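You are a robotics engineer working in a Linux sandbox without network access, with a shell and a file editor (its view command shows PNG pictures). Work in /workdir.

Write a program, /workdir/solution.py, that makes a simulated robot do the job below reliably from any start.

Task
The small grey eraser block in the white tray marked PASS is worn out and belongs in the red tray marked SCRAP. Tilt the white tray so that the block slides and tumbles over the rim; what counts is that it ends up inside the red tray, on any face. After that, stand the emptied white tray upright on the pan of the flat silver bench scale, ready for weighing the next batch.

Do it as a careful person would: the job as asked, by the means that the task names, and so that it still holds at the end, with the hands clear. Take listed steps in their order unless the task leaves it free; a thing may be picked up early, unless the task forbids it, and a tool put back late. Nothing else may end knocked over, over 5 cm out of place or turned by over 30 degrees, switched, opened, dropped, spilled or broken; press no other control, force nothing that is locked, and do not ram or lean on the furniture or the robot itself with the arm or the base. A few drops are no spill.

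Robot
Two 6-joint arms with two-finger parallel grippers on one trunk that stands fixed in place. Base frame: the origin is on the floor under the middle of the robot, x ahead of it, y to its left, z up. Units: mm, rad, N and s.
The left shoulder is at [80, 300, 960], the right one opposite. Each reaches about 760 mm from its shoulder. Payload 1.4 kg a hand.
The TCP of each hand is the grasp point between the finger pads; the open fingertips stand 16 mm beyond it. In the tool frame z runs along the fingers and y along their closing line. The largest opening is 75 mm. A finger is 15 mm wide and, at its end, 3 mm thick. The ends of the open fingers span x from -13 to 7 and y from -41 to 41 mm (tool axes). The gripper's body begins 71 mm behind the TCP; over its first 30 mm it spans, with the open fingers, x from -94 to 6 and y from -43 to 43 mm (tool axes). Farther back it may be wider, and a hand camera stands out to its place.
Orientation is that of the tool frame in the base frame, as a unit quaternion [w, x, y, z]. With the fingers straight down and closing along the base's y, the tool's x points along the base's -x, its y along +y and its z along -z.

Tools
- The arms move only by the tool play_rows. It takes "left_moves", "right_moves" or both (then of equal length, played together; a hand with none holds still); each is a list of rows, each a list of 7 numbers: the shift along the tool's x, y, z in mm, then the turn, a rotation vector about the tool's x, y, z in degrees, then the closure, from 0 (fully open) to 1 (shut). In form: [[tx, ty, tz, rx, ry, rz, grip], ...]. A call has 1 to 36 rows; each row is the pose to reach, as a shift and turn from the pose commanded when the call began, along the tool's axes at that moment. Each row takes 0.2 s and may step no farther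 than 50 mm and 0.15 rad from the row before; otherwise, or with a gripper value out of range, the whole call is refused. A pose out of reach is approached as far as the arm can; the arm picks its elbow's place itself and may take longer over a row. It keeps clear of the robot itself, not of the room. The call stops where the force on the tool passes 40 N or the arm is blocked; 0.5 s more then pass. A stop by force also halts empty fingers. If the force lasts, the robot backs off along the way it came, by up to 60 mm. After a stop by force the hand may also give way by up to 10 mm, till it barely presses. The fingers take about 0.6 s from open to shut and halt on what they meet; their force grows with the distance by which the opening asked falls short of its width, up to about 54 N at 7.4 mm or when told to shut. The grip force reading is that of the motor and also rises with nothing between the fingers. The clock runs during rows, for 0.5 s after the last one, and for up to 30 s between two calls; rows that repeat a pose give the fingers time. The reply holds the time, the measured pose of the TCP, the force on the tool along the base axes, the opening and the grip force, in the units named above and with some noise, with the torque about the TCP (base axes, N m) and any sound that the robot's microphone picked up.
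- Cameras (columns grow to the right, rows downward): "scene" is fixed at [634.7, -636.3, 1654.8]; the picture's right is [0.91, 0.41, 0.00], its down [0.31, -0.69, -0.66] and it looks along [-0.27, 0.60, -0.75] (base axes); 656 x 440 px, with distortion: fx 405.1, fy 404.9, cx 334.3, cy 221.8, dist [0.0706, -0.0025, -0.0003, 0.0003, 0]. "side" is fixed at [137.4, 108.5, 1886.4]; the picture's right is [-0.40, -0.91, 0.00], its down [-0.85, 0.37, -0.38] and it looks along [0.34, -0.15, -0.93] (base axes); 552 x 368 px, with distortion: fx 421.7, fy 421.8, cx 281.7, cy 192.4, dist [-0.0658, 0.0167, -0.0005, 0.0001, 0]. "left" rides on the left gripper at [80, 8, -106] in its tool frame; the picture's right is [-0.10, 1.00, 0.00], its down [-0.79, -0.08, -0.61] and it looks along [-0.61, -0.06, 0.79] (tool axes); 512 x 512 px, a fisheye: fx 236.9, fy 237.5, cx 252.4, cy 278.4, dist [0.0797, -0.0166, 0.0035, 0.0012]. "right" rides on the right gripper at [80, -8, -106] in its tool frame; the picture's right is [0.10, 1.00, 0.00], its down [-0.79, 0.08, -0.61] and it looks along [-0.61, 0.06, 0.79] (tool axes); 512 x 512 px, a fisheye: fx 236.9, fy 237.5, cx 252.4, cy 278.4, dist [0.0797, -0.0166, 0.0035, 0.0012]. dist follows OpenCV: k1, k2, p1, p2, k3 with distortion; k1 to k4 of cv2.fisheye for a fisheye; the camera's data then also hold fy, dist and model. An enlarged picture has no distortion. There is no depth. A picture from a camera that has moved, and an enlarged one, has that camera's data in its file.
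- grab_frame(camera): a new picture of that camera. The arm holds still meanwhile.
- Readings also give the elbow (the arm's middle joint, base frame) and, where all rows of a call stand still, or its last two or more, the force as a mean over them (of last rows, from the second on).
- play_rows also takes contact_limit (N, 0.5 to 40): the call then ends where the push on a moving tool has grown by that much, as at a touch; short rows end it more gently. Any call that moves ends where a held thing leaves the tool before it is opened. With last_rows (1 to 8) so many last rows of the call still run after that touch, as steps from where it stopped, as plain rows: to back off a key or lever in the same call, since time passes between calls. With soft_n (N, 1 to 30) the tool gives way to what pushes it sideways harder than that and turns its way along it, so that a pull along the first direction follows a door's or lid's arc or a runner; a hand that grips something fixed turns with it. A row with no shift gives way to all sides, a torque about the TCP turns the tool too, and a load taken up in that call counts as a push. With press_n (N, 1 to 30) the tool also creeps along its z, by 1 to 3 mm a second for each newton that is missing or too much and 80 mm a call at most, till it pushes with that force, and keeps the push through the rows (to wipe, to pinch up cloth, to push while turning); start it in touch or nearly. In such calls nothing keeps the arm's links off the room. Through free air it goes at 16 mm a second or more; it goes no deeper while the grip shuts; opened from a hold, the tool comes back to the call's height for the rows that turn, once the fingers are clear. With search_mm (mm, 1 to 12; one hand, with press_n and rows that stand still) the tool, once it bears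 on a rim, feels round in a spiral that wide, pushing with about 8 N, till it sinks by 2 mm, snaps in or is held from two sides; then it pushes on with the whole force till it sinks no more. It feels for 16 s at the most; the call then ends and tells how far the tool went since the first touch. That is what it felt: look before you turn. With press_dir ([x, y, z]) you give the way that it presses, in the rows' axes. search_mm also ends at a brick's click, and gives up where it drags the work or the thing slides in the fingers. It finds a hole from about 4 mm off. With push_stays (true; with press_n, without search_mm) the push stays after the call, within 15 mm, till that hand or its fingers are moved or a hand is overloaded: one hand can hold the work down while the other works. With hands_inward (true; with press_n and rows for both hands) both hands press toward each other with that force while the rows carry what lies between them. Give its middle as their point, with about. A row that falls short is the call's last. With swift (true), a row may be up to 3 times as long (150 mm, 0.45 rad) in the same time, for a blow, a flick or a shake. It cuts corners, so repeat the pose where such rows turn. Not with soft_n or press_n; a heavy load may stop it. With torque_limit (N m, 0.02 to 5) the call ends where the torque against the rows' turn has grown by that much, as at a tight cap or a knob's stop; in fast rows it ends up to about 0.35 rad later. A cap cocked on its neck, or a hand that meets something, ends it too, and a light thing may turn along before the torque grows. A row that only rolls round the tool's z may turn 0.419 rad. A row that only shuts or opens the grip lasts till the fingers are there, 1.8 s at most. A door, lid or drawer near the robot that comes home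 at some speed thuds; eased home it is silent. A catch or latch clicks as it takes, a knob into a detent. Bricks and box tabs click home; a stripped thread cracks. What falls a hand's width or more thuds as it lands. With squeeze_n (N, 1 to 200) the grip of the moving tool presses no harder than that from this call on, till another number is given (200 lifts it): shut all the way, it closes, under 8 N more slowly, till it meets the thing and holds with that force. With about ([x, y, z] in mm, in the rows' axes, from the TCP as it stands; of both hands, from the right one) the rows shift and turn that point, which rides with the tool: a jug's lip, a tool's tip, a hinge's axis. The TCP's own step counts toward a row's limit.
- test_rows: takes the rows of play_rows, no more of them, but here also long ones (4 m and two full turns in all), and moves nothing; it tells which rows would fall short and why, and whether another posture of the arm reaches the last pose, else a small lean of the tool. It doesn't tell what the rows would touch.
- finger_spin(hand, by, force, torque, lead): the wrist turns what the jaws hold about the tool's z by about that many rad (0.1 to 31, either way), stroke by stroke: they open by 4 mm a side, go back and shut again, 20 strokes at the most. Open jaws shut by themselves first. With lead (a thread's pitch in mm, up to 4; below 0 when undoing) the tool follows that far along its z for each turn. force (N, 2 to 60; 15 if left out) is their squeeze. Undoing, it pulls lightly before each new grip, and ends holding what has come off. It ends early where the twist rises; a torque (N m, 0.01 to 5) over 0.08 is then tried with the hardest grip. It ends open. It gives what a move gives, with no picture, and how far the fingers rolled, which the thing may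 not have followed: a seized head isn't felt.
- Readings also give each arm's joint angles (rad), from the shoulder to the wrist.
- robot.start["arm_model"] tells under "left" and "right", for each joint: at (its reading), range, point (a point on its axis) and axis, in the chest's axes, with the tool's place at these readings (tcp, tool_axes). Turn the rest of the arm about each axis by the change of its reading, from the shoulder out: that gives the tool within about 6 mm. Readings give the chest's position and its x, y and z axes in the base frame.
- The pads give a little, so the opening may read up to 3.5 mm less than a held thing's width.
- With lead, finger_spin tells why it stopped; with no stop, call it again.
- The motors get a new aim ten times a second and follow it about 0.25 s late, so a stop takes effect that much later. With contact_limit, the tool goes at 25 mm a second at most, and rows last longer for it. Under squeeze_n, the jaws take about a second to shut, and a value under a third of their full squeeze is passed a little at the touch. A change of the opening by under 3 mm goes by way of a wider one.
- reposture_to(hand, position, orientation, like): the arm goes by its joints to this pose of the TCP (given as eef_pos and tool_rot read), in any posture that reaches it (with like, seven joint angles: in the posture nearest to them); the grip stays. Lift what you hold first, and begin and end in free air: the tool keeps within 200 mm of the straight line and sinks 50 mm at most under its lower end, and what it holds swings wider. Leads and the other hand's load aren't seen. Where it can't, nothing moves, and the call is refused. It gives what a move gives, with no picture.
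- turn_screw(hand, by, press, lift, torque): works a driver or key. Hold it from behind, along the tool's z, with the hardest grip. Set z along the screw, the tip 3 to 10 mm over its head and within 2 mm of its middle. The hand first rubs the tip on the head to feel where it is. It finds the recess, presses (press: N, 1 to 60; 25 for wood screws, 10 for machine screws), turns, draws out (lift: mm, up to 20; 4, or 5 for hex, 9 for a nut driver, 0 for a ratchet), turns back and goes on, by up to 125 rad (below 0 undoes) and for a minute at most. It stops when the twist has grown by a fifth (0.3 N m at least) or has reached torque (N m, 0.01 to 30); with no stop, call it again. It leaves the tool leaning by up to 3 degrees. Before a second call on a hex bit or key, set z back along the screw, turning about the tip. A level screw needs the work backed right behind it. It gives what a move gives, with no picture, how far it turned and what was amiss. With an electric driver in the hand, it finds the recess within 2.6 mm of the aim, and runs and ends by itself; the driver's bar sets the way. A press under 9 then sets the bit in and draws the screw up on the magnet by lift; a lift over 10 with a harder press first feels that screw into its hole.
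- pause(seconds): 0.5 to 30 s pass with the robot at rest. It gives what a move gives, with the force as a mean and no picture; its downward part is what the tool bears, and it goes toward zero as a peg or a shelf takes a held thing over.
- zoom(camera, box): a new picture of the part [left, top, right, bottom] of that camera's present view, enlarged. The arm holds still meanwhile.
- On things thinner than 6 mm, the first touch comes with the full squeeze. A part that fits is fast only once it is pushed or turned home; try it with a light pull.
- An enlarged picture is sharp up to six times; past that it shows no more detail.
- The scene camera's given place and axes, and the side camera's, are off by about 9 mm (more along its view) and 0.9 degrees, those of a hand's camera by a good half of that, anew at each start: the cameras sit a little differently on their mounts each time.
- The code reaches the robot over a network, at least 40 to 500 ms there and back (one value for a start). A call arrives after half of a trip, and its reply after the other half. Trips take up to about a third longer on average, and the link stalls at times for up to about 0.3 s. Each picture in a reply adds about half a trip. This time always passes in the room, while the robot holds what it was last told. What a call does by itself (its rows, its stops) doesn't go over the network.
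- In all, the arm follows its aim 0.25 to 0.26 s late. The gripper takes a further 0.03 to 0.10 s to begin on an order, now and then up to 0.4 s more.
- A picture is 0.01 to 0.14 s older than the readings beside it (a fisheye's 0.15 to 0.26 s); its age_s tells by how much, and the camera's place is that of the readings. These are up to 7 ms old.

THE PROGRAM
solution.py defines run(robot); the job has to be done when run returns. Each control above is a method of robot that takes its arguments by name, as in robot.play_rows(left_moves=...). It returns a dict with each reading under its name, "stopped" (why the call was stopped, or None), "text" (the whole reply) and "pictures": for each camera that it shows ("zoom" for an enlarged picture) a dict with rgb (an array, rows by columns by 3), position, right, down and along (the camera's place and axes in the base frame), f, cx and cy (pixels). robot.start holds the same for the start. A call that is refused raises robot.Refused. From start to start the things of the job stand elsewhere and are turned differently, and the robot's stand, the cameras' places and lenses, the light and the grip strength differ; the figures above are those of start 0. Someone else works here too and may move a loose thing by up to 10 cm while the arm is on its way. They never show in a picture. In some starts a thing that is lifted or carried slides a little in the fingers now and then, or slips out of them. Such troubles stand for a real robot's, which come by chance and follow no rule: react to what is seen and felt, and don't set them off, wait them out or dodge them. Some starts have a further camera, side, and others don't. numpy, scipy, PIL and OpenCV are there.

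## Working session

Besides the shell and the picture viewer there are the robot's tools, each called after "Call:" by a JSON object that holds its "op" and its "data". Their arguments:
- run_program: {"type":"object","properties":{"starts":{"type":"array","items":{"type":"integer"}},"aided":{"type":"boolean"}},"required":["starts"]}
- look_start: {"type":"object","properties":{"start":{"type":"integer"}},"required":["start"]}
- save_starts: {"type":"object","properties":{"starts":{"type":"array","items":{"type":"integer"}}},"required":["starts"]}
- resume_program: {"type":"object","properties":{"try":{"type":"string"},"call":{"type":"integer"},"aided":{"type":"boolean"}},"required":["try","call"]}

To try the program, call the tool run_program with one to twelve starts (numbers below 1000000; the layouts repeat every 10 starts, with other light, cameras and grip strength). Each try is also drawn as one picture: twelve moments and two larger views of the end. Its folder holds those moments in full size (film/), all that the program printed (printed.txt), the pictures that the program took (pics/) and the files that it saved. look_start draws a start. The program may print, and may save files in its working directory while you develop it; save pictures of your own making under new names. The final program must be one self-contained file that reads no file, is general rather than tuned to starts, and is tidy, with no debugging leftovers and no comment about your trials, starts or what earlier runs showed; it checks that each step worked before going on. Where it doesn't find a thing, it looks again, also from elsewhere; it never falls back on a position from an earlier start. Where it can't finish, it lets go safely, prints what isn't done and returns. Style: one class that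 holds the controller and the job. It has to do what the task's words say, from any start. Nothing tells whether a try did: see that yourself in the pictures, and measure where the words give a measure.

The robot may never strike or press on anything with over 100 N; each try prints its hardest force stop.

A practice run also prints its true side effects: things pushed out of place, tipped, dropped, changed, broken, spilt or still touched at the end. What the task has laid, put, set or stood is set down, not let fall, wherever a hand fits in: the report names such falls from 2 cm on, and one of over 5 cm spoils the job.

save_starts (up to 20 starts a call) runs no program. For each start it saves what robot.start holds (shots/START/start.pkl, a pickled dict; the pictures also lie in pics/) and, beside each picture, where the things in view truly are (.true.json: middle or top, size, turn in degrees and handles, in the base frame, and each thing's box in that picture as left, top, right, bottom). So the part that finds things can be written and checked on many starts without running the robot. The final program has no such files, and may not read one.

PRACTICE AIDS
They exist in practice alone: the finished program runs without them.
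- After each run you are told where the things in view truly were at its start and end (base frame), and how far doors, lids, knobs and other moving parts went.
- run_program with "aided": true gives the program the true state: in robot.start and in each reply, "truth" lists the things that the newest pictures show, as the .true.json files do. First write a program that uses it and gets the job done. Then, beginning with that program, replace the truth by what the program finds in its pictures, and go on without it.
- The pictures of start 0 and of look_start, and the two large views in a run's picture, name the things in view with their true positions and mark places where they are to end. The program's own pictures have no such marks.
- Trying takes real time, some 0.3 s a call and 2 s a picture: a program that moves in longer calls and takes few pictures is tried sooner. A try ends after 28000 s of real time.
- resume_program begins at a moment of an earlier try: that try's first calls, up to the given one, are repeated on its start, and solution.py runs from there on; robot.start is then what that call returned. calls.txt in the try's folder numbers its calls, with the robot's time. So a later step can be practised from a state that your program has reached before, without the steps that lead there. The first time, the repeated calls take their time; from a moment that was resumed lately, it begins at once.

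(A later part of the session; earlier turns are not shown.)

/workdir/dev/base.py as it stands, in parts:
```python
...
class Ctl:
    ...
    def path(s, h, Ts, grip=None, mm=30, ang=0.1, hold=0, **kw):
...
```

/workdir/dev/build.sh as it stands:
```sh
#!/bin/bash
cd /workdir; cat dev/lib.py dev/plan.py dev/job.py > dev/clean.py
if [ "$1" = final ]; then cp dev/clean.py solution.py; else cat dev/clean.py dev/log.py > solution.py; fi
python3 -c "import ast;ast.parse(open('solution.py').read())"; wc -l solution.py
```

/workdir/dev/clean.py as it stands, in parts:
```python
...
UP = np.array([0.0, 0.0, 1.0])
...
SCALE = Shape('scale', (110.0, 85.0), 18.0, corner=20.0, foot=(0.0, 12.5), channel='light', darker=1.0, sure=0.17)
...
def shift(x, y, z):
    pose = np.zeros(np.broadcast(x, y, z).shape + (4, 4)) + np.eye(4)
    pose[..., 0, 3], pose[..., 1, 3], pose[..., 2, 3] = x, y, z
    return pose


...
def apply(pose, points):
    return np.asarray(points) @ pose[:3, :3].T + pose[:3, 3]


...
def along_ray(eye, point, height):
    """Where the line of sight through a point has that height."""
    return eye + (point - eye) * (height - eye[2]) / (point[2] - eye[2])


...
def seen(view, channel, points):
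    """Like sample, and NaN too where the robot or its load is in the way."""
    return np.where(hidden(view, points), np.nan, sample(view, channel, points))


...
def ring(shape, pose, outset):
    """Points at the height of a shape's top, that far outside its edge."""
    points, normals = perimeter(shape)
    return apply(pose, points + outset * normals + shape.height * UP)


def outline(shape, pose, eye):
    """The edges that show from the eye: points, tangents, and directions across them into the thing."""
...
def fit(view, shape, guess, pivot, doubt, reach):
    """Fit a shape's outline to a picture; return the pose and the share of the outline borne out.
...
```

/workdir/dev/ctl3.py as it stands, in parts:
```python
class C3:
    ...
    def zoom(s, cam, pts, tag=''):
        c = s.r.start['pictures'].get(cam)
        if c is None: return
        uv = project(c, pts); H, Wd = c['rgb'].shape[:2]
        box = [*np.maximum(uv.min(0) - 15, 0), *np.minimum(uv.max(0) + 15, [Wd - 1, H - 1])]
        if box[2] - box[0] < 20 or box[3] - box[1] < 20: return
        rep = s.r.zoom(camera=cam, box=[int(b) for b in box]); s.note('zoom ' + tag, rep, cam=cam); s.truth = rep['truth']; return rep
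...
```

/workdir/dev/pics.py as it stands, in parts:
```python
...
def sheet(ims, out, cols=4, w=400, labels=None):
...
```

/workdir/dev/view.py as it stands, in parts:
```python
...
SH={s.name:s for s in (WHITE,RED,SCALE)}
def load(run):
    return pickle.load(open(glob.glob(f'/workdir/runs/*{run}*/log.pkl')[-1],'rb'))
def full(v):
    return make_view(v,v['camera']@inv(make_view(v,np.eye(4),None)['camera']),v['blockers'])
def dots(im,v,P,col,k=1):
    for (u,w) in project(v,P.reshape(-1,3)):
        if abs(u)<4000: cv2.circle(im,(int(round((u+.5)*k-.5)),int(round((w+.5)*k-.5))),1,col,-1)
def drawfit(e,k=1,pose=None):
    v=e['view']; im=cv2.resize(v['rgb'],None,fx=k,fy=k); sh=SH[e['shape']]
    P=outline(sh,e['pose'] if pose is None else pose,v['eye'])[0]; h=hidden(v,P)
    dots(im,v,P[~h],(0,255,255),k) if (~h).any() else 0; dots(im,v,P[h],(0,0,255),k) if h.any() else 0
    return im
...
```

```bash
cd /workdir && cat > /tmp/m.py <<'EOF'
import sys,cv2
sys.path.insert(0,'/workdir/dev'); from pics import sheet
fs=sys.argv[2:]
sheet([cv2.imread(f)[...,::-1].copy() for f in fs],'/tmp/a.png',cols=int(sys.argv[1]),w=500,labels=[f[-20:] for f in fs])
EOF
P=runs/017_start86/pics; python3 /tmp/m.py 3 $P/008_zoom.png $P/011_right.png $P/015_right.png $P/027_zoom.png $P/030_right.png $P/033_right.png; cat $P/015_right.json; echo; cat $P/033_right.json; echo; cat $P/030_right.json; echo; grep "pick<pour" runs/018_start86/trace.txt | cut -c1-200
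```

```text
{"position": [466.2, -270.1, 996.0], "right": [-0.9894, -0.105, -0.1007], "down": [-0.1187, 0.1815, 0.9762], "along": [-0.0843, 0.9778, -0.192], "f": 236.9, "cx": 252.4, "cy": 278.4, "fy": 237.5, "dist": [0.0797, -0.0166, 0.0035, 0.0012], "model": "fisheye", "age_s": 0.193}
{"position": [466.4, -265.2, 996.3], "right": [-0.9907, -0.0946, -0.0977], "down": [-0.1138, 0.1823, 0.9767], "along": [-0.0745, 0.9787, -0.1914], "f": 236.9, "cx": 252.4, "cy": 278.4, "fy": 237.5, "dist": [0.0797, -0.0166, 0.0035, 0.0012], "model": "fisheye", "age_s": 0.173}
{"position": [465.1, -266.0, 1028.8], "right": [-0.9915, -0.0817, -0.1011], "down": [-0.1153, 0.1932, 0.9743], "along": [-0.0601, 0.9778, -0.2011], "f": 236.9, "cx": 252.4, "cy": 278.4, "fy": 237.5, "dist": [0.0797, -0.0166, 0.0035, 0.0012], "model": "fisheye", "age_s": 0.182}
21.1 play_rows move<move_tool<pick<pour<take_step right n=21 at [416.8, -142.8, 995.8] F [-5.4, -0.5, -2.8] gap 38.1 0.1 
   pic right right look<sight<sight<pick<pour [('deck ', [500.0, -100.0, 921.0], -90.0, 0), ('parts', [439.0, -288.0, 917.0], -37.0, 0), ('parts', [500.0, -100.0, 917.0], -90.0, 0), ('bench', [490.0, 
21.1 fit white tray sight<sight<pick<pour<take_step sup 0.61 like 1.00 at [504.6 -99.5 900.1] moved [37.7  6.8  9. ] [ 1.4 -1.8  1.5] narrow 0.31
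26.6 play_rows move<settle<pick<pour<take_step right n=5 at [451.3, -138.5, 969.6] F [-2.6, 0.8, -0.1] gap 38.1 0.0 
27.8 play_rows move<settle<pick<pour<take_step right n=1 at [456.1, -138.6, 969.2] F [-0.2, 0.3, 0.7] gap 38.1 0.0 
   pic right right look<sight<sight<pick<pour [('deck ', [500.0, -100.0, 921.0], -90.0, 0), ('parts', [439.0, -288.0, 917.0], -37.0, 0), ('parts', [500.0, -100.0, 917.0], -90.0, 0), ('bench', [490.0, 
27.8 fit white tray sight<sight<pick<pour<take_step sup 0.61 like 1.00 at [ 504.8 -101.8  899.9] moved [ 1.2 -1.3 -0.3] [ 0.3 -0.4 -0.4] narrow 0.61
33.2 play_rows move<settle<pick<pour<take_step right n=4 at [455.8, -141.0, 935.0] F [-4.3, 0.8, 1.5] gap 38.1 0.1 
34.3 play_rows move<settle<pick<pour<take_step right n=1 at [454.5, -140.2, 928.4] F [2.0, 0.2, 2.3] gap 38.1 0.1 
36.1 play_rows move<set_fingers<pick<pour<take_step right n=3 at [453.5, -140.3, 928.4] F [-2.4, 1.2, -0.2] gap 2.4 56.2 
37.9 play_rows move<settle<pick<pour<take_step right n=4 at [452.3, -140.9, 954.0] F [-4.2, -0.8, -3.0] gap 2.4 55.9 
   pic right right look<check_load<pick<pour<take_step [('deck ', [507.0, -102.0, 945.0], -90.0, 2), ('parts', [439.0, -288.0, 917.0], -37.0, 0), ('parts', [507.0, -102.0, 941.0], -90.0, 2), ('bench',
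37.9 fit white tray check_load<pick<pour<take_step sup 0.43 like 0.00 at [ 502.2 -102.5  924.5] moved [0.5 0.2 2.6] [-0.6 -0.3 -0.1]
```

View /tmp/a.png

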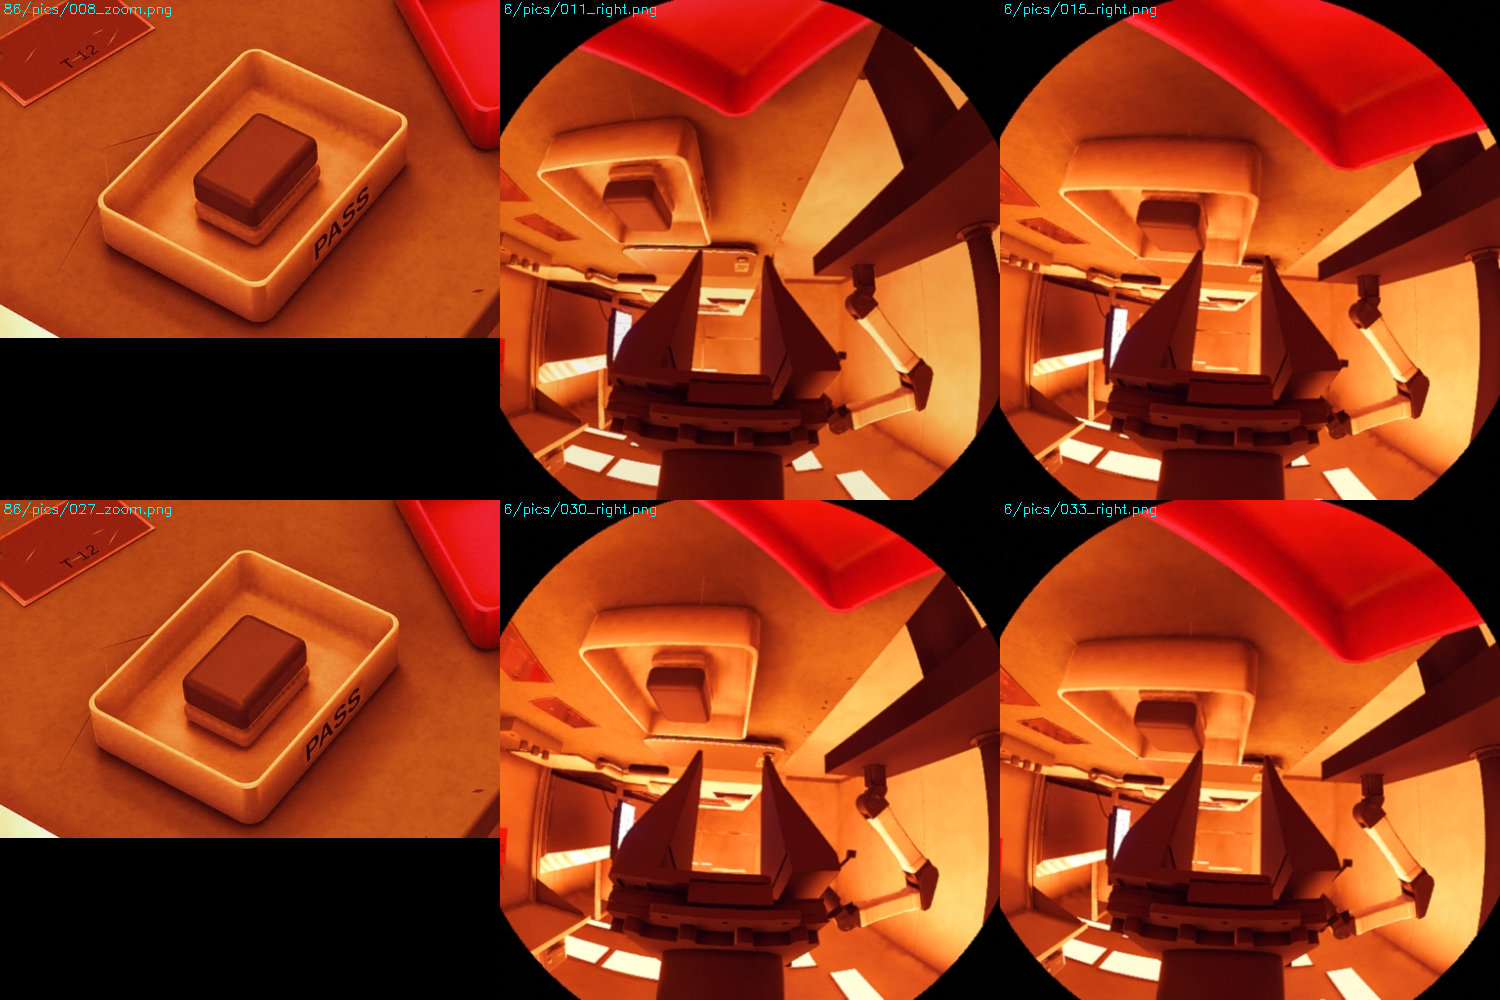

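```bash
cd /workdir && cat > solution.py <<'EOF'
def run(robot):
    s = robot.start
    print({k: v for k, v in s.items() if k.startswith('right') or k in ('time', 'stopped')})
    print(s['text'][-400:])
    for c in ('right', 'scene'):
        r = robot.grab_frame(camera=c)
    print([(t['name'], t.get('centre'), t.get('yaw'), t.get('tilt')) for t in r['truth'] if 'tray' in t['name'] or 'block' in t['name']])
    robot.zoom(camera='scene', box=[260, 130, 430, 280])
    robot.zoom(camera='side', box=[200, 80, 440, 280])
EOF
```

```text
(no output)
```

Call:
{"op": "resume_program", "data": {"try": "017_start86", "call": 14, "aided": true}}

```text
start 86: the program ran to its end; ended at 41 s after 4 calls; force stops 0; side effects: swab pad is still touched; picture: runs/019_start86/film.png
truly, at the start (base frame, mm): deck eraser block middle [500.0, -100.0, 921.0], turned -90.0 degrees; parts tray middle [439.0, -288.0, 917.0], turned -37.0 degrees; parts tray middle [500.0, -100.0, 917.0], turned -90.0 degrees; bench scale pan top [508.0, 130.0, 918.0], turned -90.0 degrees; bench scale tare button middle [404.0, 75.0, 919.0], slid to -0.0 (shut 0.0, open 2.0); bench scale middle [490.0, 130.0, 909.0], turned -90.0 degrees; main switch middle [347.0, 599.0, 800.0], turned to 90.0 degrees (shut 0.0, open 90.0); dust roller middle [710.0, 299.0, 912.0], turned -90.0 degrees
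truly, at the end (base frame, mm): deck eraser block middle [505.0, -95.0, 921.0], turned -89.0 degrees; parts tray middle [439.0, -288.0, 917.0], turned -37.0 degrees; parts tray middle [504.0, -96.0, 917.0], turned -90.0 degrees; bench scale pan top [508.0, 130.0, 918.0], turned -90.0 degrees; bench scale tare button middle [404.0, 75.0, 919.0], slid to -0.0 (shut 0.0, open 2.0); test coupon middle [680.0, -140.0, 901.0], turned -104.0 degrees; suction cup middle [660.0, -260.0, 920.0], turned 10.0 degrees; bench scale middle [490.0, 130.0, 909.0], turned -90.0 degrees; test coupon middle [710.0, 0.0, 901.0], turned -82.0 degrees; torn suction cup middle [700.0, -330.0, 920.0], turned 10.0 degrees; suction cup middle [750.0, -270.0, 920.0], turned 10.0 degrees; tooling pin middle [800.0, -180.0, 919.0], turned -90.0 degrees; main switch middle [347.0, 599.0, 800.0], turned to 90.0 degrees (shut 0.0, open 90.0); tooling pin middle [850.0, 54.0, 925.0], turned -90.0 degrees; pin block middle [850.0, 70.0, 913.0], turned -90.0 degrees; tooling pin middle [850.0, 86.0, 925.0], turned -90.0 degrees
truly, parts that move: bench scale tare button slides from 0 (shut) to 2 (open) mm: -0 at the start, -0 to -0 on the way, -0 at the end; main switch turns from 0 (shut) to 90 (open) degrees: 90 at the start, 90 to 90 on the way, 90 at the end
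{'stopped': None, 'time': 37.8, 'right_eef_pos': [460.9, -135.1, 947.5], 'right_tool_rot': [-0.291, 0.674, -0.636, -0.238], 'right_wrist_force': [0.0, -2.4, 16.3], 'right_moment': [0.04, -0.17, -0.1], 'right_finger_gap': 37.7, 'right_finger_force': 0.1, 'right_joint angles': [0.204, 0.422, 0.0, 1.515, 0.944, 0.836, -1.323], 'right_elbow': [186.2, -274.0, 1201.1], "right joints allow a turn about the tool's z of": [3.491, -0.698]}
238]
right_wrist_force: [0.0, -2.4, 16.3]
right_moment: [0.04, -0.17, -0.1]
right_finger_gap: 37.7
right_finger_force: 0.1
right_joint angles: [0.204, 0.422, 0.0, 1.515, 0.944, 0.836, -1.323]
right_elbow: [186.2, -274.0, 1201.1]
right joints allow a turn about the tool's z of: [3.491, -0.698]
chest position: [-0.3, -0.0, 960.0]
chest axes: [[1.0, 0.0, 0.0003], [0.0, 1.0, 0.0], [-0.0003, 0.0, 1.0]]
[('deck eraser block', [504.0, -96.0, 921.0], -89.0, 0), ('parts tray', [439.0, -288.0, 917.0], -37.0, 0), ('parts tray', [503.0, -96.0, 917.0], -90.0, 0), ('pin block', [850.0, 70.0, 913.0], -90.0, 0)]
```

```bash
cd /workdir && dev/build.sh >/dev/null; ls runs/017_start79/pics | grep png | tr '\n' ' '; P=runs/017_start79/pics; python3 /tmp/m.py 4 $(ls $P/*.png | sed -n '11,23p')
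```

```text
000_left.png 000_right.png 000_scene.png 000_side.png 004_scene.png 005_zoom.png 006_zoom.png 008_zoom.png 011_right.png 015_right.png 021_right.png 024_right.png 027_right.png 028_scene.png 029_zoom.png 030_zoom.png 033_right.png 034_scene.png 035_zoom.png 036_zoom.png 039_right.png 040_scene.png 041_zoom.png 042_zoom.png 056_scene.png 057_zoom.png 058_zoom.png 060_zoom.png 061_zoom.png 064_right.png 067_right.png 072_right.png 075_right.png 078_right.png 079_scene.png 080_zoom.png 089_right.png 097_scene.png 098_zoom.png 099_zoom.png 100_zoom.png 103_left.png 106_left.png 112_left.png 117_left.png 118_scene.png 119_zoom.png 120_zoom.png 121_zoom.png 123_left.png 131_scene.png 132_zoom.png 133_zoom.png 134_zoom.png 
```

View /tmp/a.png

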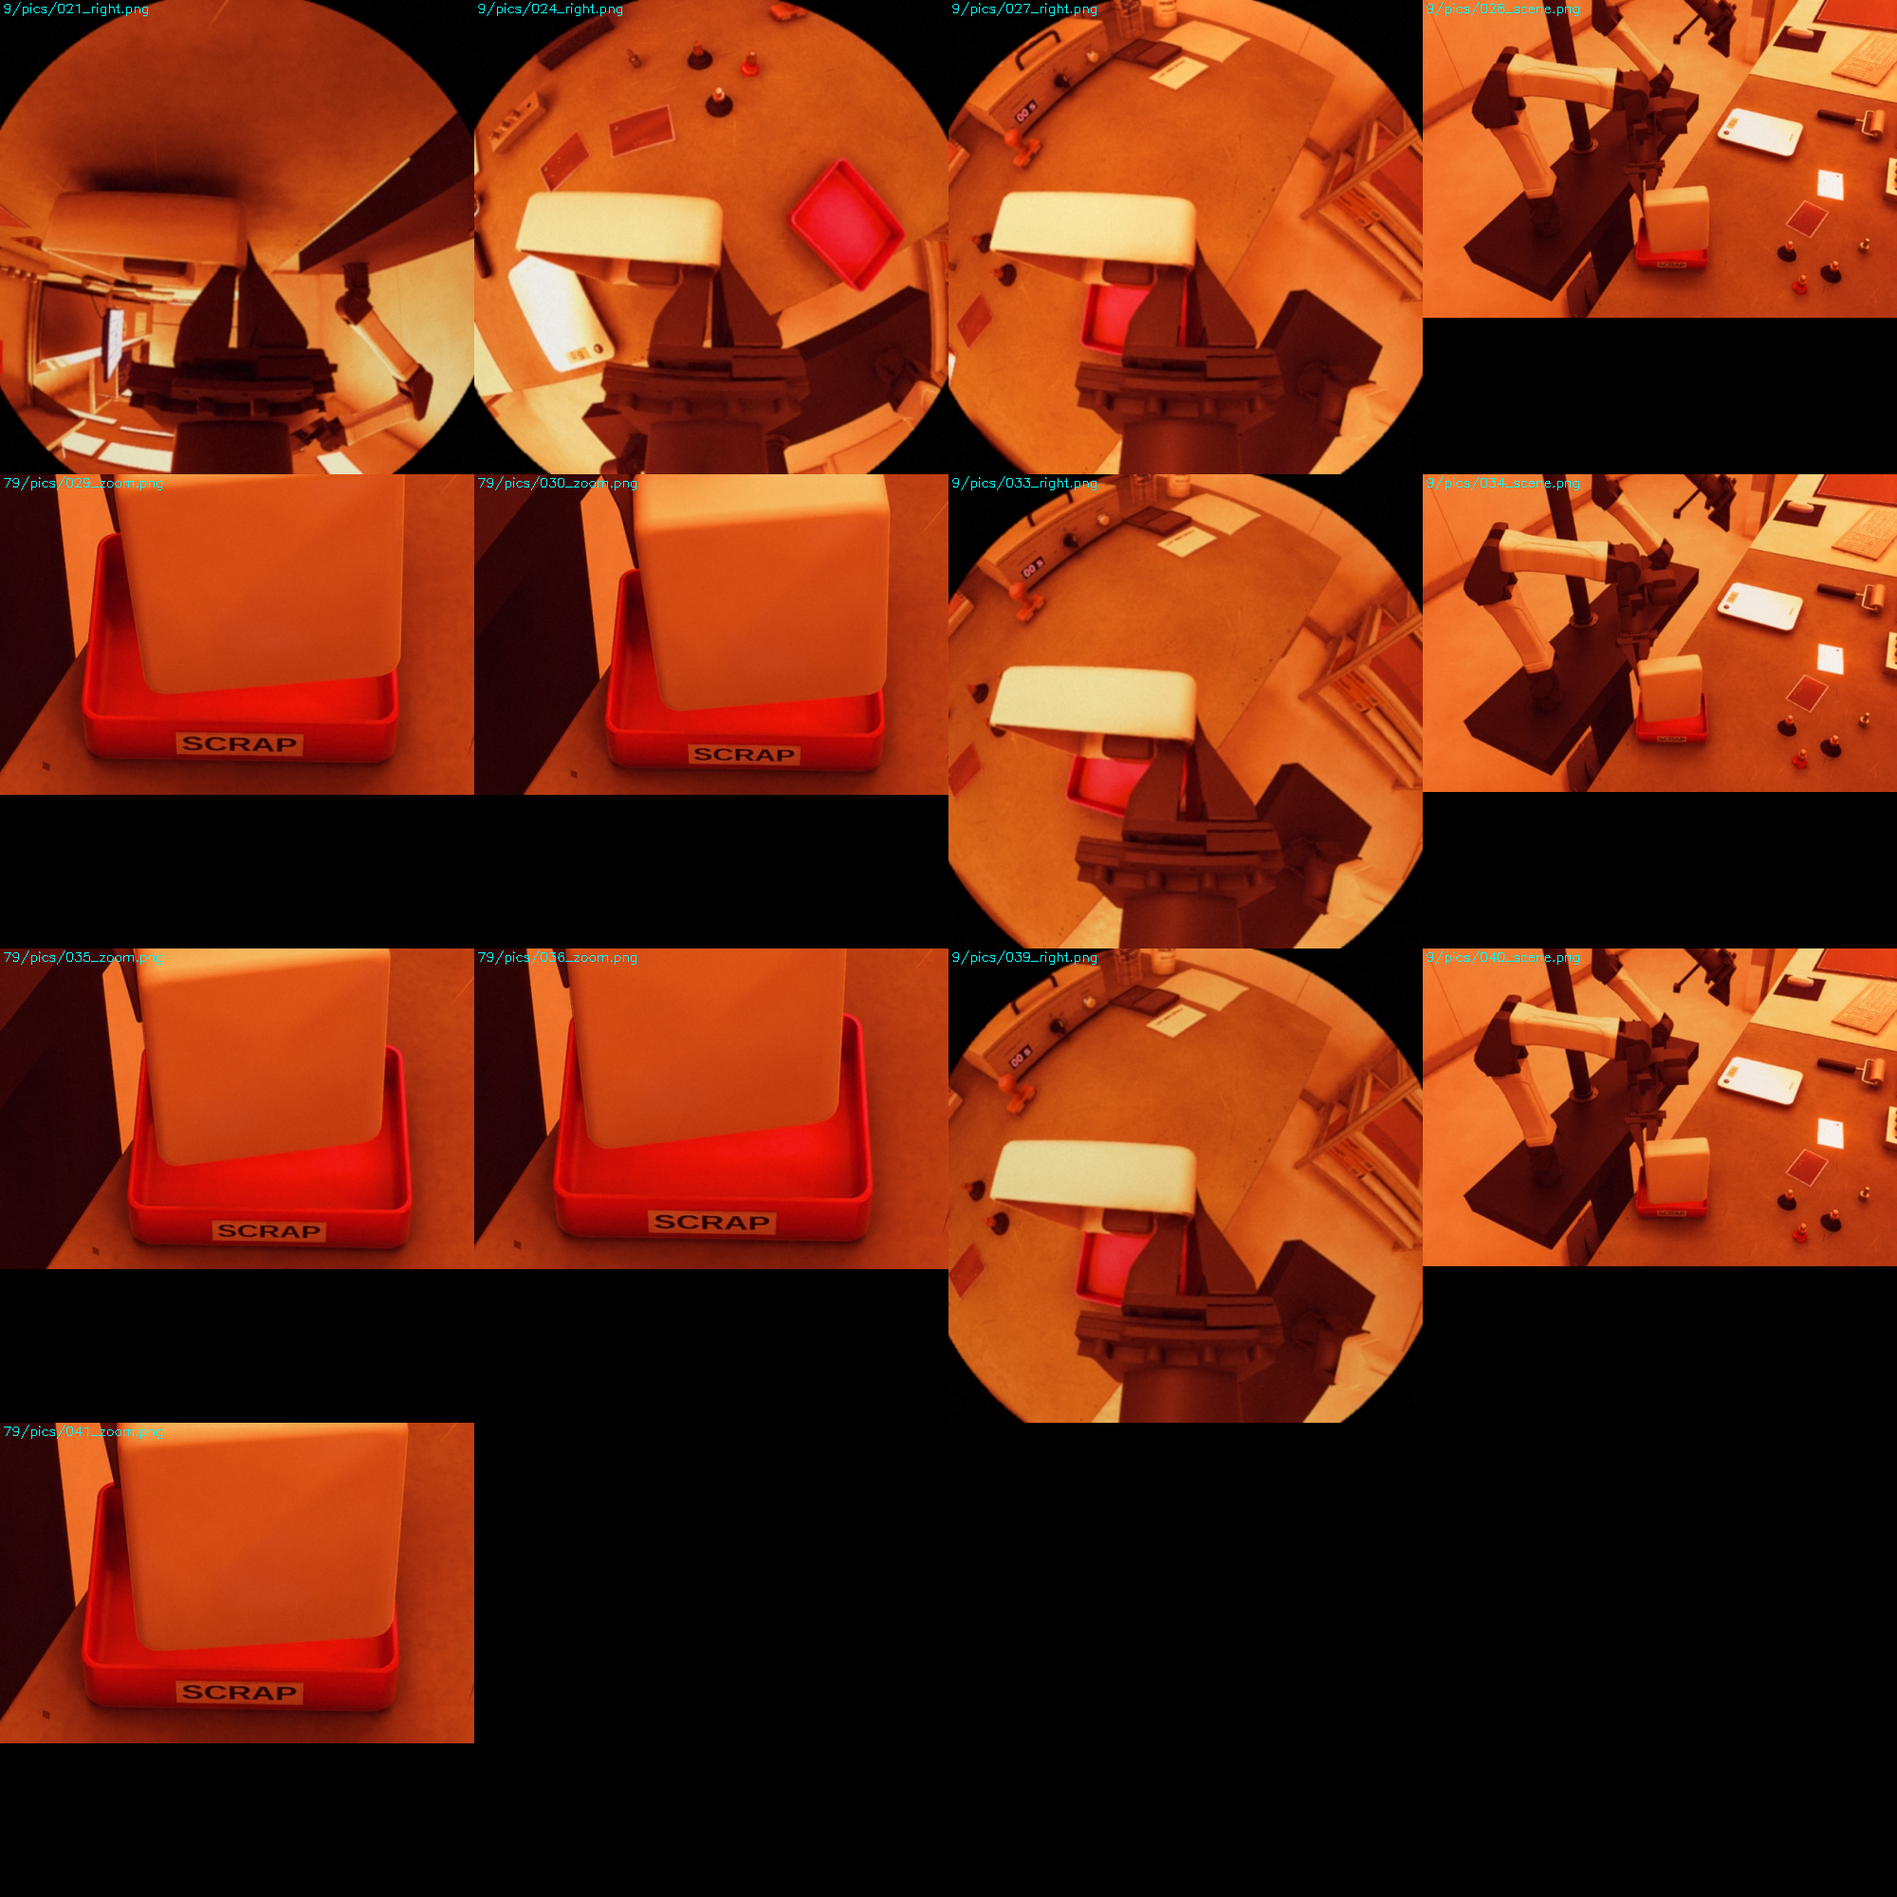

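```bash
cd /workdir && cat > /tmp/r4.py <<'EOF'
import sys
sys.argv=['x']
src=open('/workdir/dev/view.py').read().split("if __name__")[0]
exec(src)
import os,re
def place(e,level):
    sh=SH[e['shape']]; x,y,_=along_ray(e['view']['eye'],apply(e['pose'],sh.height*UP),level+sh.height); return np.array([x,y])
ims=[];labs=[]
for d in sorted(glob.glob('/workdir/runs/01[3458]_start*')):
    if not os.path.exists(d+'/log.pkl'): continue
    L=pickle.load(open(d+'/log.pkl','rb'))['log']
    F=[e for e in L if e['kind']=='fit']
    S=[e for e in F if e['shape']=='scale' and e['where'].startswith('sight')][-1]
    last=[e for e in F if e['t']>S['t']+3 and e['where'].startswith('find')]
    w=max([e for e in last if e['shape']=='white tray'],key=lambda e:e['support']*e['like'])
    s=max([e for e in last if e['shape']=='scale'],key=lambda e:e['support']*e['like'])
    err=place(w,918)-place(s,900)-[18,0]
    mv=S['pose'][:2,3]-S['guess'][:2,3]
    print(os.path.basename(d),'err',err,'moved',mv,'W' if S['reach']>30 else ' ',round(S['support'],2),'without',err-mv, 'n',round(norm(err)),round(norm(err-mv)))
    im=drawfit(S); v=S['view']; dots(im,v,outline(SCALE,S['guess'],v['eye'])[0][::2],(0,255,0)); ims.append(im); labs.append(d[-11:]+f' {err}')
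sheet(ims[-12:],'/tmp/a.png',cols=4,w=480,labels=labs[-12:])
EOF
OMP_NUM_THREADS=1 python3 /tmp/r4.py
```

```text
013_start44 err [-5.1  0.5] moved [ 5.1 -0.9]   0.7 without [-10.2   1.5] n 5 10
013_start47 err [4.8 0.5] moved [ 9.9 -7.6]   0.59 without [-5.1  8.1] n 5 10
013_start55 err [ 4.5 -5.6] moved [2.4 5.8]   0.59 without [  2.1 -11.3] n 7 12
014_start56 err [-5.1  0.1] moved [-2.7  9.9]   0.64 without [-2.4 -9.8] n 5 10
014_start57 err [4.1 0.5] moved [13.9 -4.9]   0.9 without [-9.8  5.4] n 4 11
014_start58 err [ 6.  -0.9] moved [ 2.8 -1.9]   0.59 without [3.1 1. ] n 6 3
014_start59 err [3.9 1.5] moved [ 3.7 -3.9]   0.81 without [0.1 5.4] n 4 5
014_start60 err [1.4 0.4] moved [2.2 4.5]   0.87 without [-0.8 -4.1] n 1 4
014_start62 err [ 3.2 -0.7] moved [4.7 8.6] W 0.84 without [-1.5 -9.3] n 3 9
014_start63 err [ 4.8 -7.9] moved [ 10.5 -10.7] W 0.88 without [-5.7  2.7] n 9 6
014_start64 err [ 9.1 -2.3] moved [11.1  4.4] W 0.81 without [-2.  -6.6] n 9 7
014_start65 err [15.3 17.5] moved [-3.  11.7]   0.71 without [18.3  5.8] n 23 19
015_start66 err [ 7.6 -0.9] moved [-0.6  1.6]   0.86 without [ 8.2 -2.5] n 8 9
015_start67 err [-0.6  0.7] moved [11.3  6.9] W 0.83 without [-11.9  -6.1] n 1 13
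015_start68 err [ 5.8 -6.1] moved [ 6.4 -8.7] W 0.68 without [-0.6  2.6] n 8 3
015_start69 err [-3.   0.2] moved [-1.3 -1.9]   0.7 without [-1.7  2. ] n 3 3
015_start70 err [ 6.9 -1.9] moved [-0.4  4.2]   0.79 without [ 7.3 -6. ] n 7 9
015_start72 err [ 2.6 -2.8] moved [10.6 11.9] W 0.71 without [ -8.  -14.8] n 4 17
015_start73 err [ 1.9 -1.4] moved [ 8.8 -6.6]   0.85 without [-6.9  5.3] n 2 9
015_start74 err [3.3 1.8] moved [-0.3  6.6]   0.96 without [ 3.5 -4.8] n 4 6
015_start75 err [-5.4 -0.1] moved [ 0.7 -1. ]   0.73 without [-6.1  0.9] n 5 6
018_start79 err [ 5.4 -1.1] moved [2.7 2.8] W 0.79 without [ 2.7 -3.9] n 6 5
018_start86 err [-3.1  1.5] moved [-5. 11.] W 0.7 without [ 1.9 -9.5] n 3 10
018_start88 err [19.2 -4.5] moved [  8.9 -12.1] W 0.55 without [10.3  7.6] n 20 13
```

View /tmp/a.png

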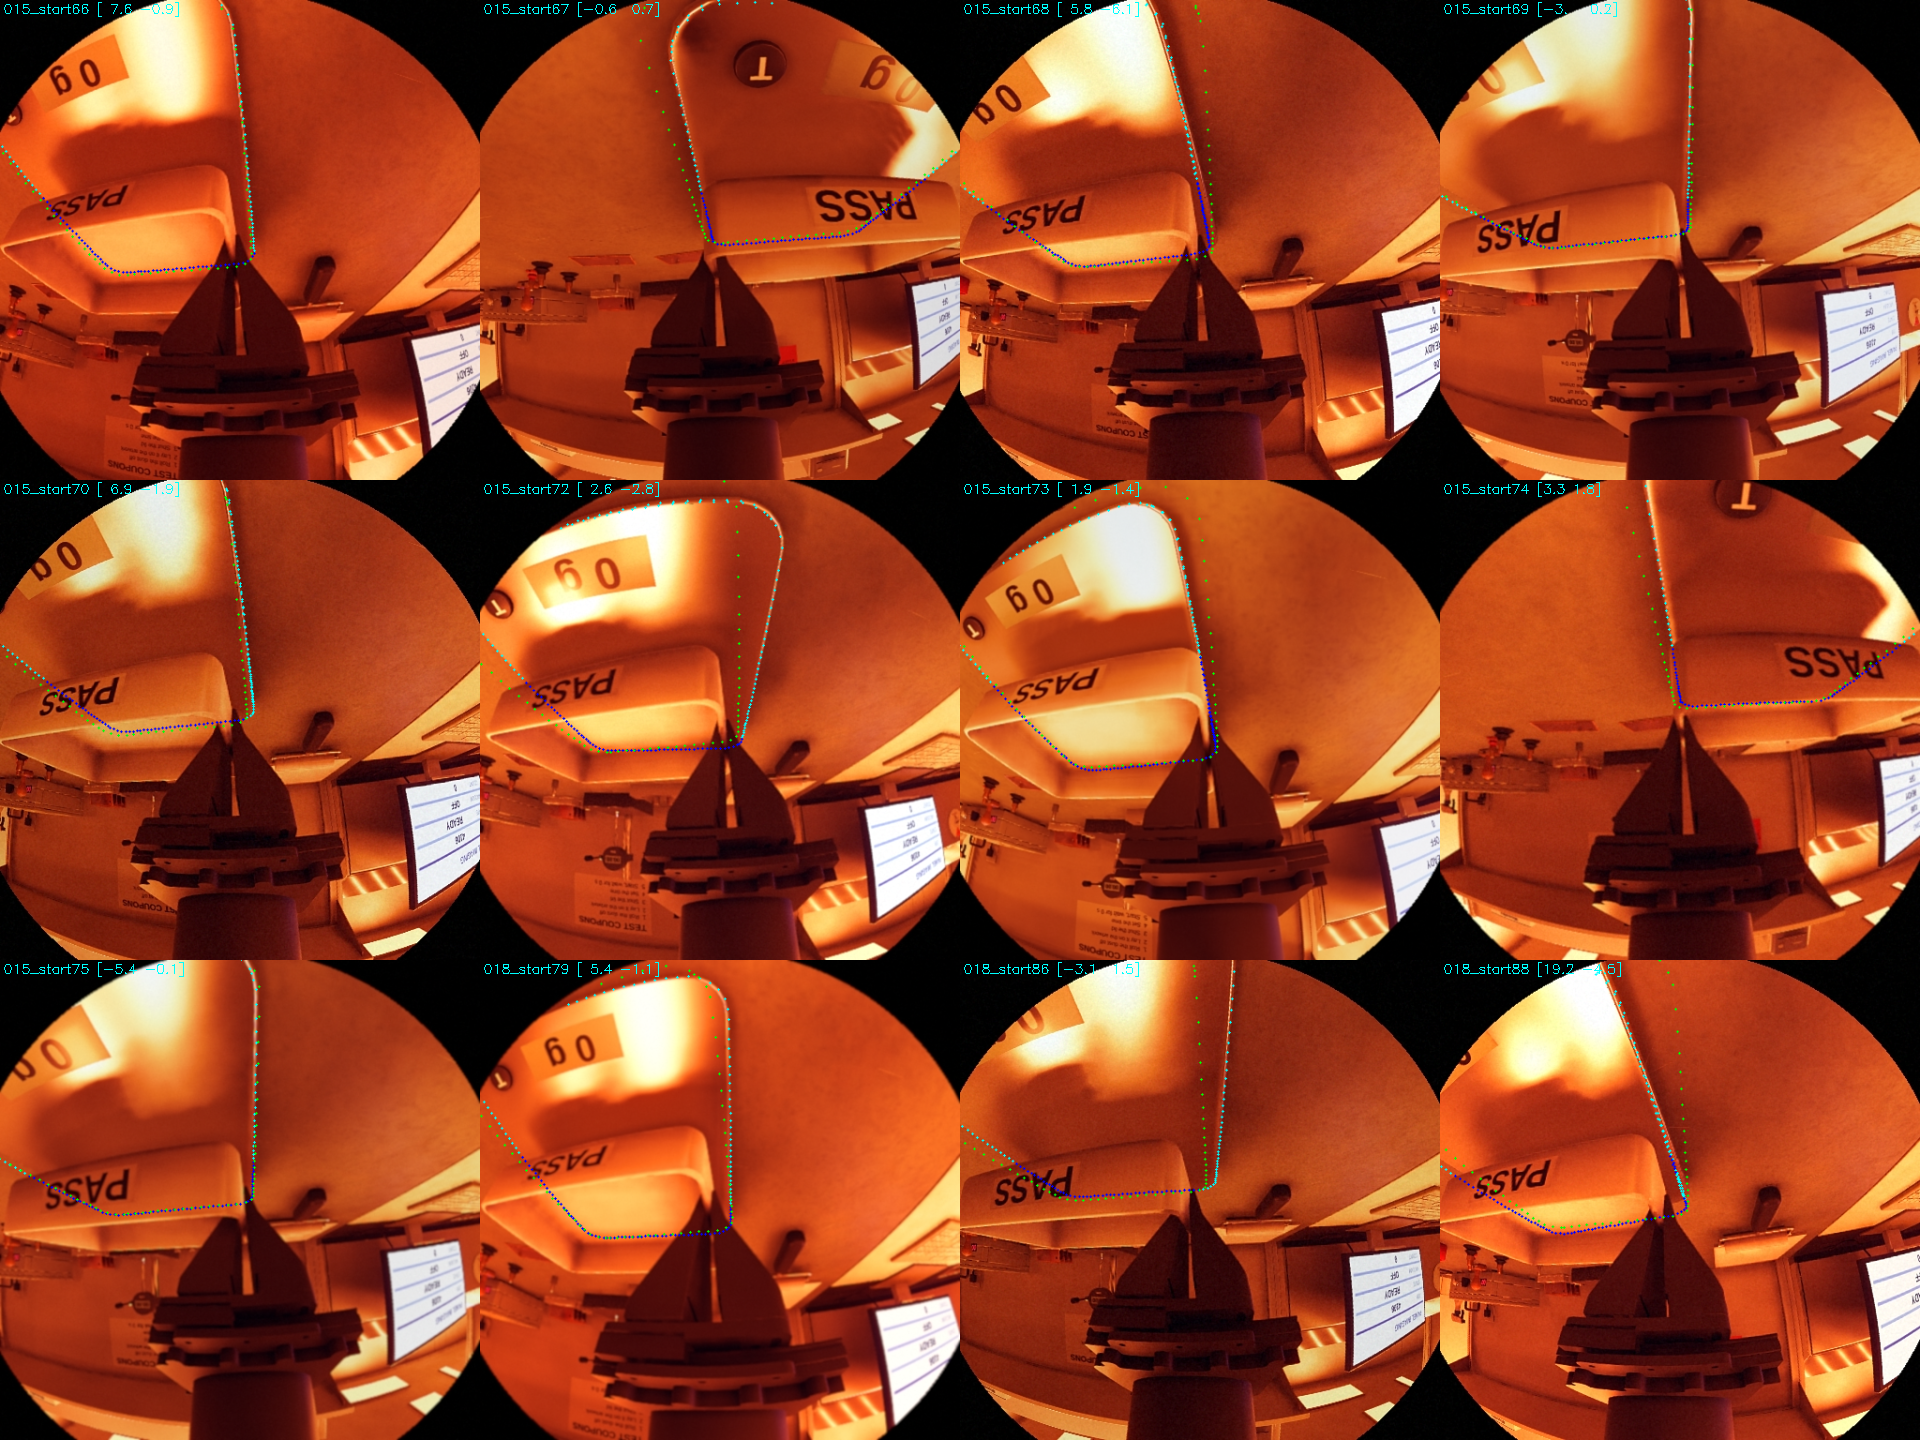

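```bash
cd /workdir && cat > /tmp/r5.py <<'EOF'
import sys
sys.argv=['x']
src=open('/workdir/dev/view.py').read().split("if __name__")[0]
exec(src)
import os,re
for d in sorted(glob.glob('/workdir/runs/01[3458]_start*')):
    if not os.path.exists(d+'/log.pkl'): continue
    L=pickle.load(open(d+'/log.pkl','rb'))['log']
    F=[e for e in L if e['kind']=='fit']
    done=set()
    for e in F:
        if e['where'].startswith('find<sight_goal') and (e['t'],e['shape']) not in done:
            done.add((e['t'],e['shape'])); sh=SH[e['shape']]
            prev=[p for p in F if p['shape']==e['shape'] and p['where'].startswith('find<survey') and p['t']<e['t'] and norm(p['view']['eye']-e['view']['eye'])<1]
            t=max(p['t'] for p in prev); p=max([p for p in prev if p['t']==t],key=lambda p:p['support']*p['like'])
            v=full(e['view']); out=[]
            for step in ((0,0),(8,0),(0,8),(25,0),(0,25),(-25,0),(0,-25),(40,40),(-40,60)):
                g=p['pose']@shift(*step,0)
                out.append(round(fit(v,sh,g,g,np.full(6,.3),5)[1],2))
            shown=np.isfinite(seen(v,sh.channel,ring(sh,p['pose'],0))).mean()
            print(d[-11:],e['shape'],'was',round(p['support'],2),'shown',round(shown,2),np.array(out).tolist())
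EOF
OMP_NUM_THREADS=1 python3 /tmp/r5.py
```

```text
014_start56 scale was 0.92 shown 0.7 [0.88, 0.6, 0.48, 0.53, 0.29, 0.46, 0.3, 0.09, 0.13]
014_start57 scale was 0.78 shown 0.82 [0.84, 0.47, 0.48, 0.4, 0.34, 0.64, 0.44, 0.05, 0.06]
014_start58 scale was 0.9 shown 0.66 [0.53, 0.27, 0.29, 0.19, 0.3, 0.22, 0.2, 0.03, 0.04]
014_start58 scale was 0.9 shown 0.63 [0.54, 0.25, 0.3, 0.16, 0.28, 0.17, 0.23, 0.02, 0.03]
014_start59 scale was 0.9 shown 0.81 [0.86, 0.55, 0.49, 0.48, 0.29, 0.48, 0.36, 0.05, 0.07]
014_start60 scale was 0.88 shown 0.69 [0.75, 0.46, 0.47, 0.42, 0.28, 0.46, 0.28, 0.03, 0.16]
014_start62 scale was 0.87 shown 0.81 [0.88, 0.52, 0.48, 0.45, 0.28, 0.57, 0.28, 0.03, 0.12]
014_start63 scale was 0.9 shown 0.49 [0.83, 0.57, 0.39, 0.51, 0.3, 0.4, 0.26, 0.03, 0.07]
014_start64 scale was 0.91 shown 0.57 [0.81, 0.68, 0.41, 0.72, 0.35, 0.55, 0.31, 0.03, 0.11]
014_start65 scale was 0.91 shown 0.81 [0.65, 0.41, 0.84, 0.39, 0.33, 0.37, 0.27, 0.02, 0.04]
015_start66 scale was 0.93 shown 0.81 [0.77, 0.43, 0.32, 0.51, 0.33, 0.5, 0.28, 0.09, 0.14]
015_start67 scale was 0.8 shown 0.68 [0.87, 0.57, 0.56, 0.52, 0.28, 0.5, 0.39, 0.14, 0.1]
015_start68 scale was 0.93 shown 0.79 [0.94, 0.51, 0.52, 0.47, 0.36, 0.42, 0.36, 0.09, 0.09]
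015_start69 red tray was 0.84 shown 0.6 [0.77, 0.4, 0.28, 0.34, 0.27, 0.33, 0.24, 0.0, 0.0]
015_start69 scale was 0.89 shown 0.81 [0.88, 0.55, 0.44, 0.47, 0.23, 0.48, 0.26, 0.04, 0.08]
015_start70 scale was 0.9 shown 0.57 [0.85, 0.42, 0.45, 0.39, 0.29, 0.56, 0.27, 0.03, 0.16]
015_start72 scale was 0.77 shown 0.7 [0.74, 0.58, 0.39, 0.56, 0.18, 0.55, 0.18, 0.14, 0.09]
015_start73 red tray was 0.79 shown 0.84 [0.76, 0.39, 0.24, 0.36, 0.24, 0.43, 0.22, 0.01, 0.01]
015_start73 scale was 0.93 shown 0.4 [0.88, 0.29, 0.5, 0.2, 0.41, 0.25, 0.34, 0.02, 0.08]
015_start74 scale was 0.86 shown 0.79 [0.78, 0.59, 0.45, 0.51, 0.22, 0.57, 0.37, 0.15, 0.13]
015_start75 scale was 0.95 shown 0.47 [0.76, 0.37, 0.41, 0.33, 0.32, 0.4, 0.38, 0.04, 0.07]
018_start79 red tray was 0.82 shown 0.55 [0.57, 0.32, 0.19, 0.27, 0.1, 0.29, 0.31, 0.01, 0.0]
018_start79 scale was 0.89 shown 0.8 [0.84, 0.5, 0.54, 0.49, 0.24, 0.42, 0.3, 0.03, 0.13]
018_start86 scale was 0.78 shown 0.24 [0.77, 0.76, 0.18, 0.68, 0.04, 0.7, 0.03, 0.04, 0.04]
018_start88 scale was 0.89 shown 0.81 [0.91, 0.53, 0.53, 0.49, 0.25, 0.68, 0.47, 0.03, 0.04]
```

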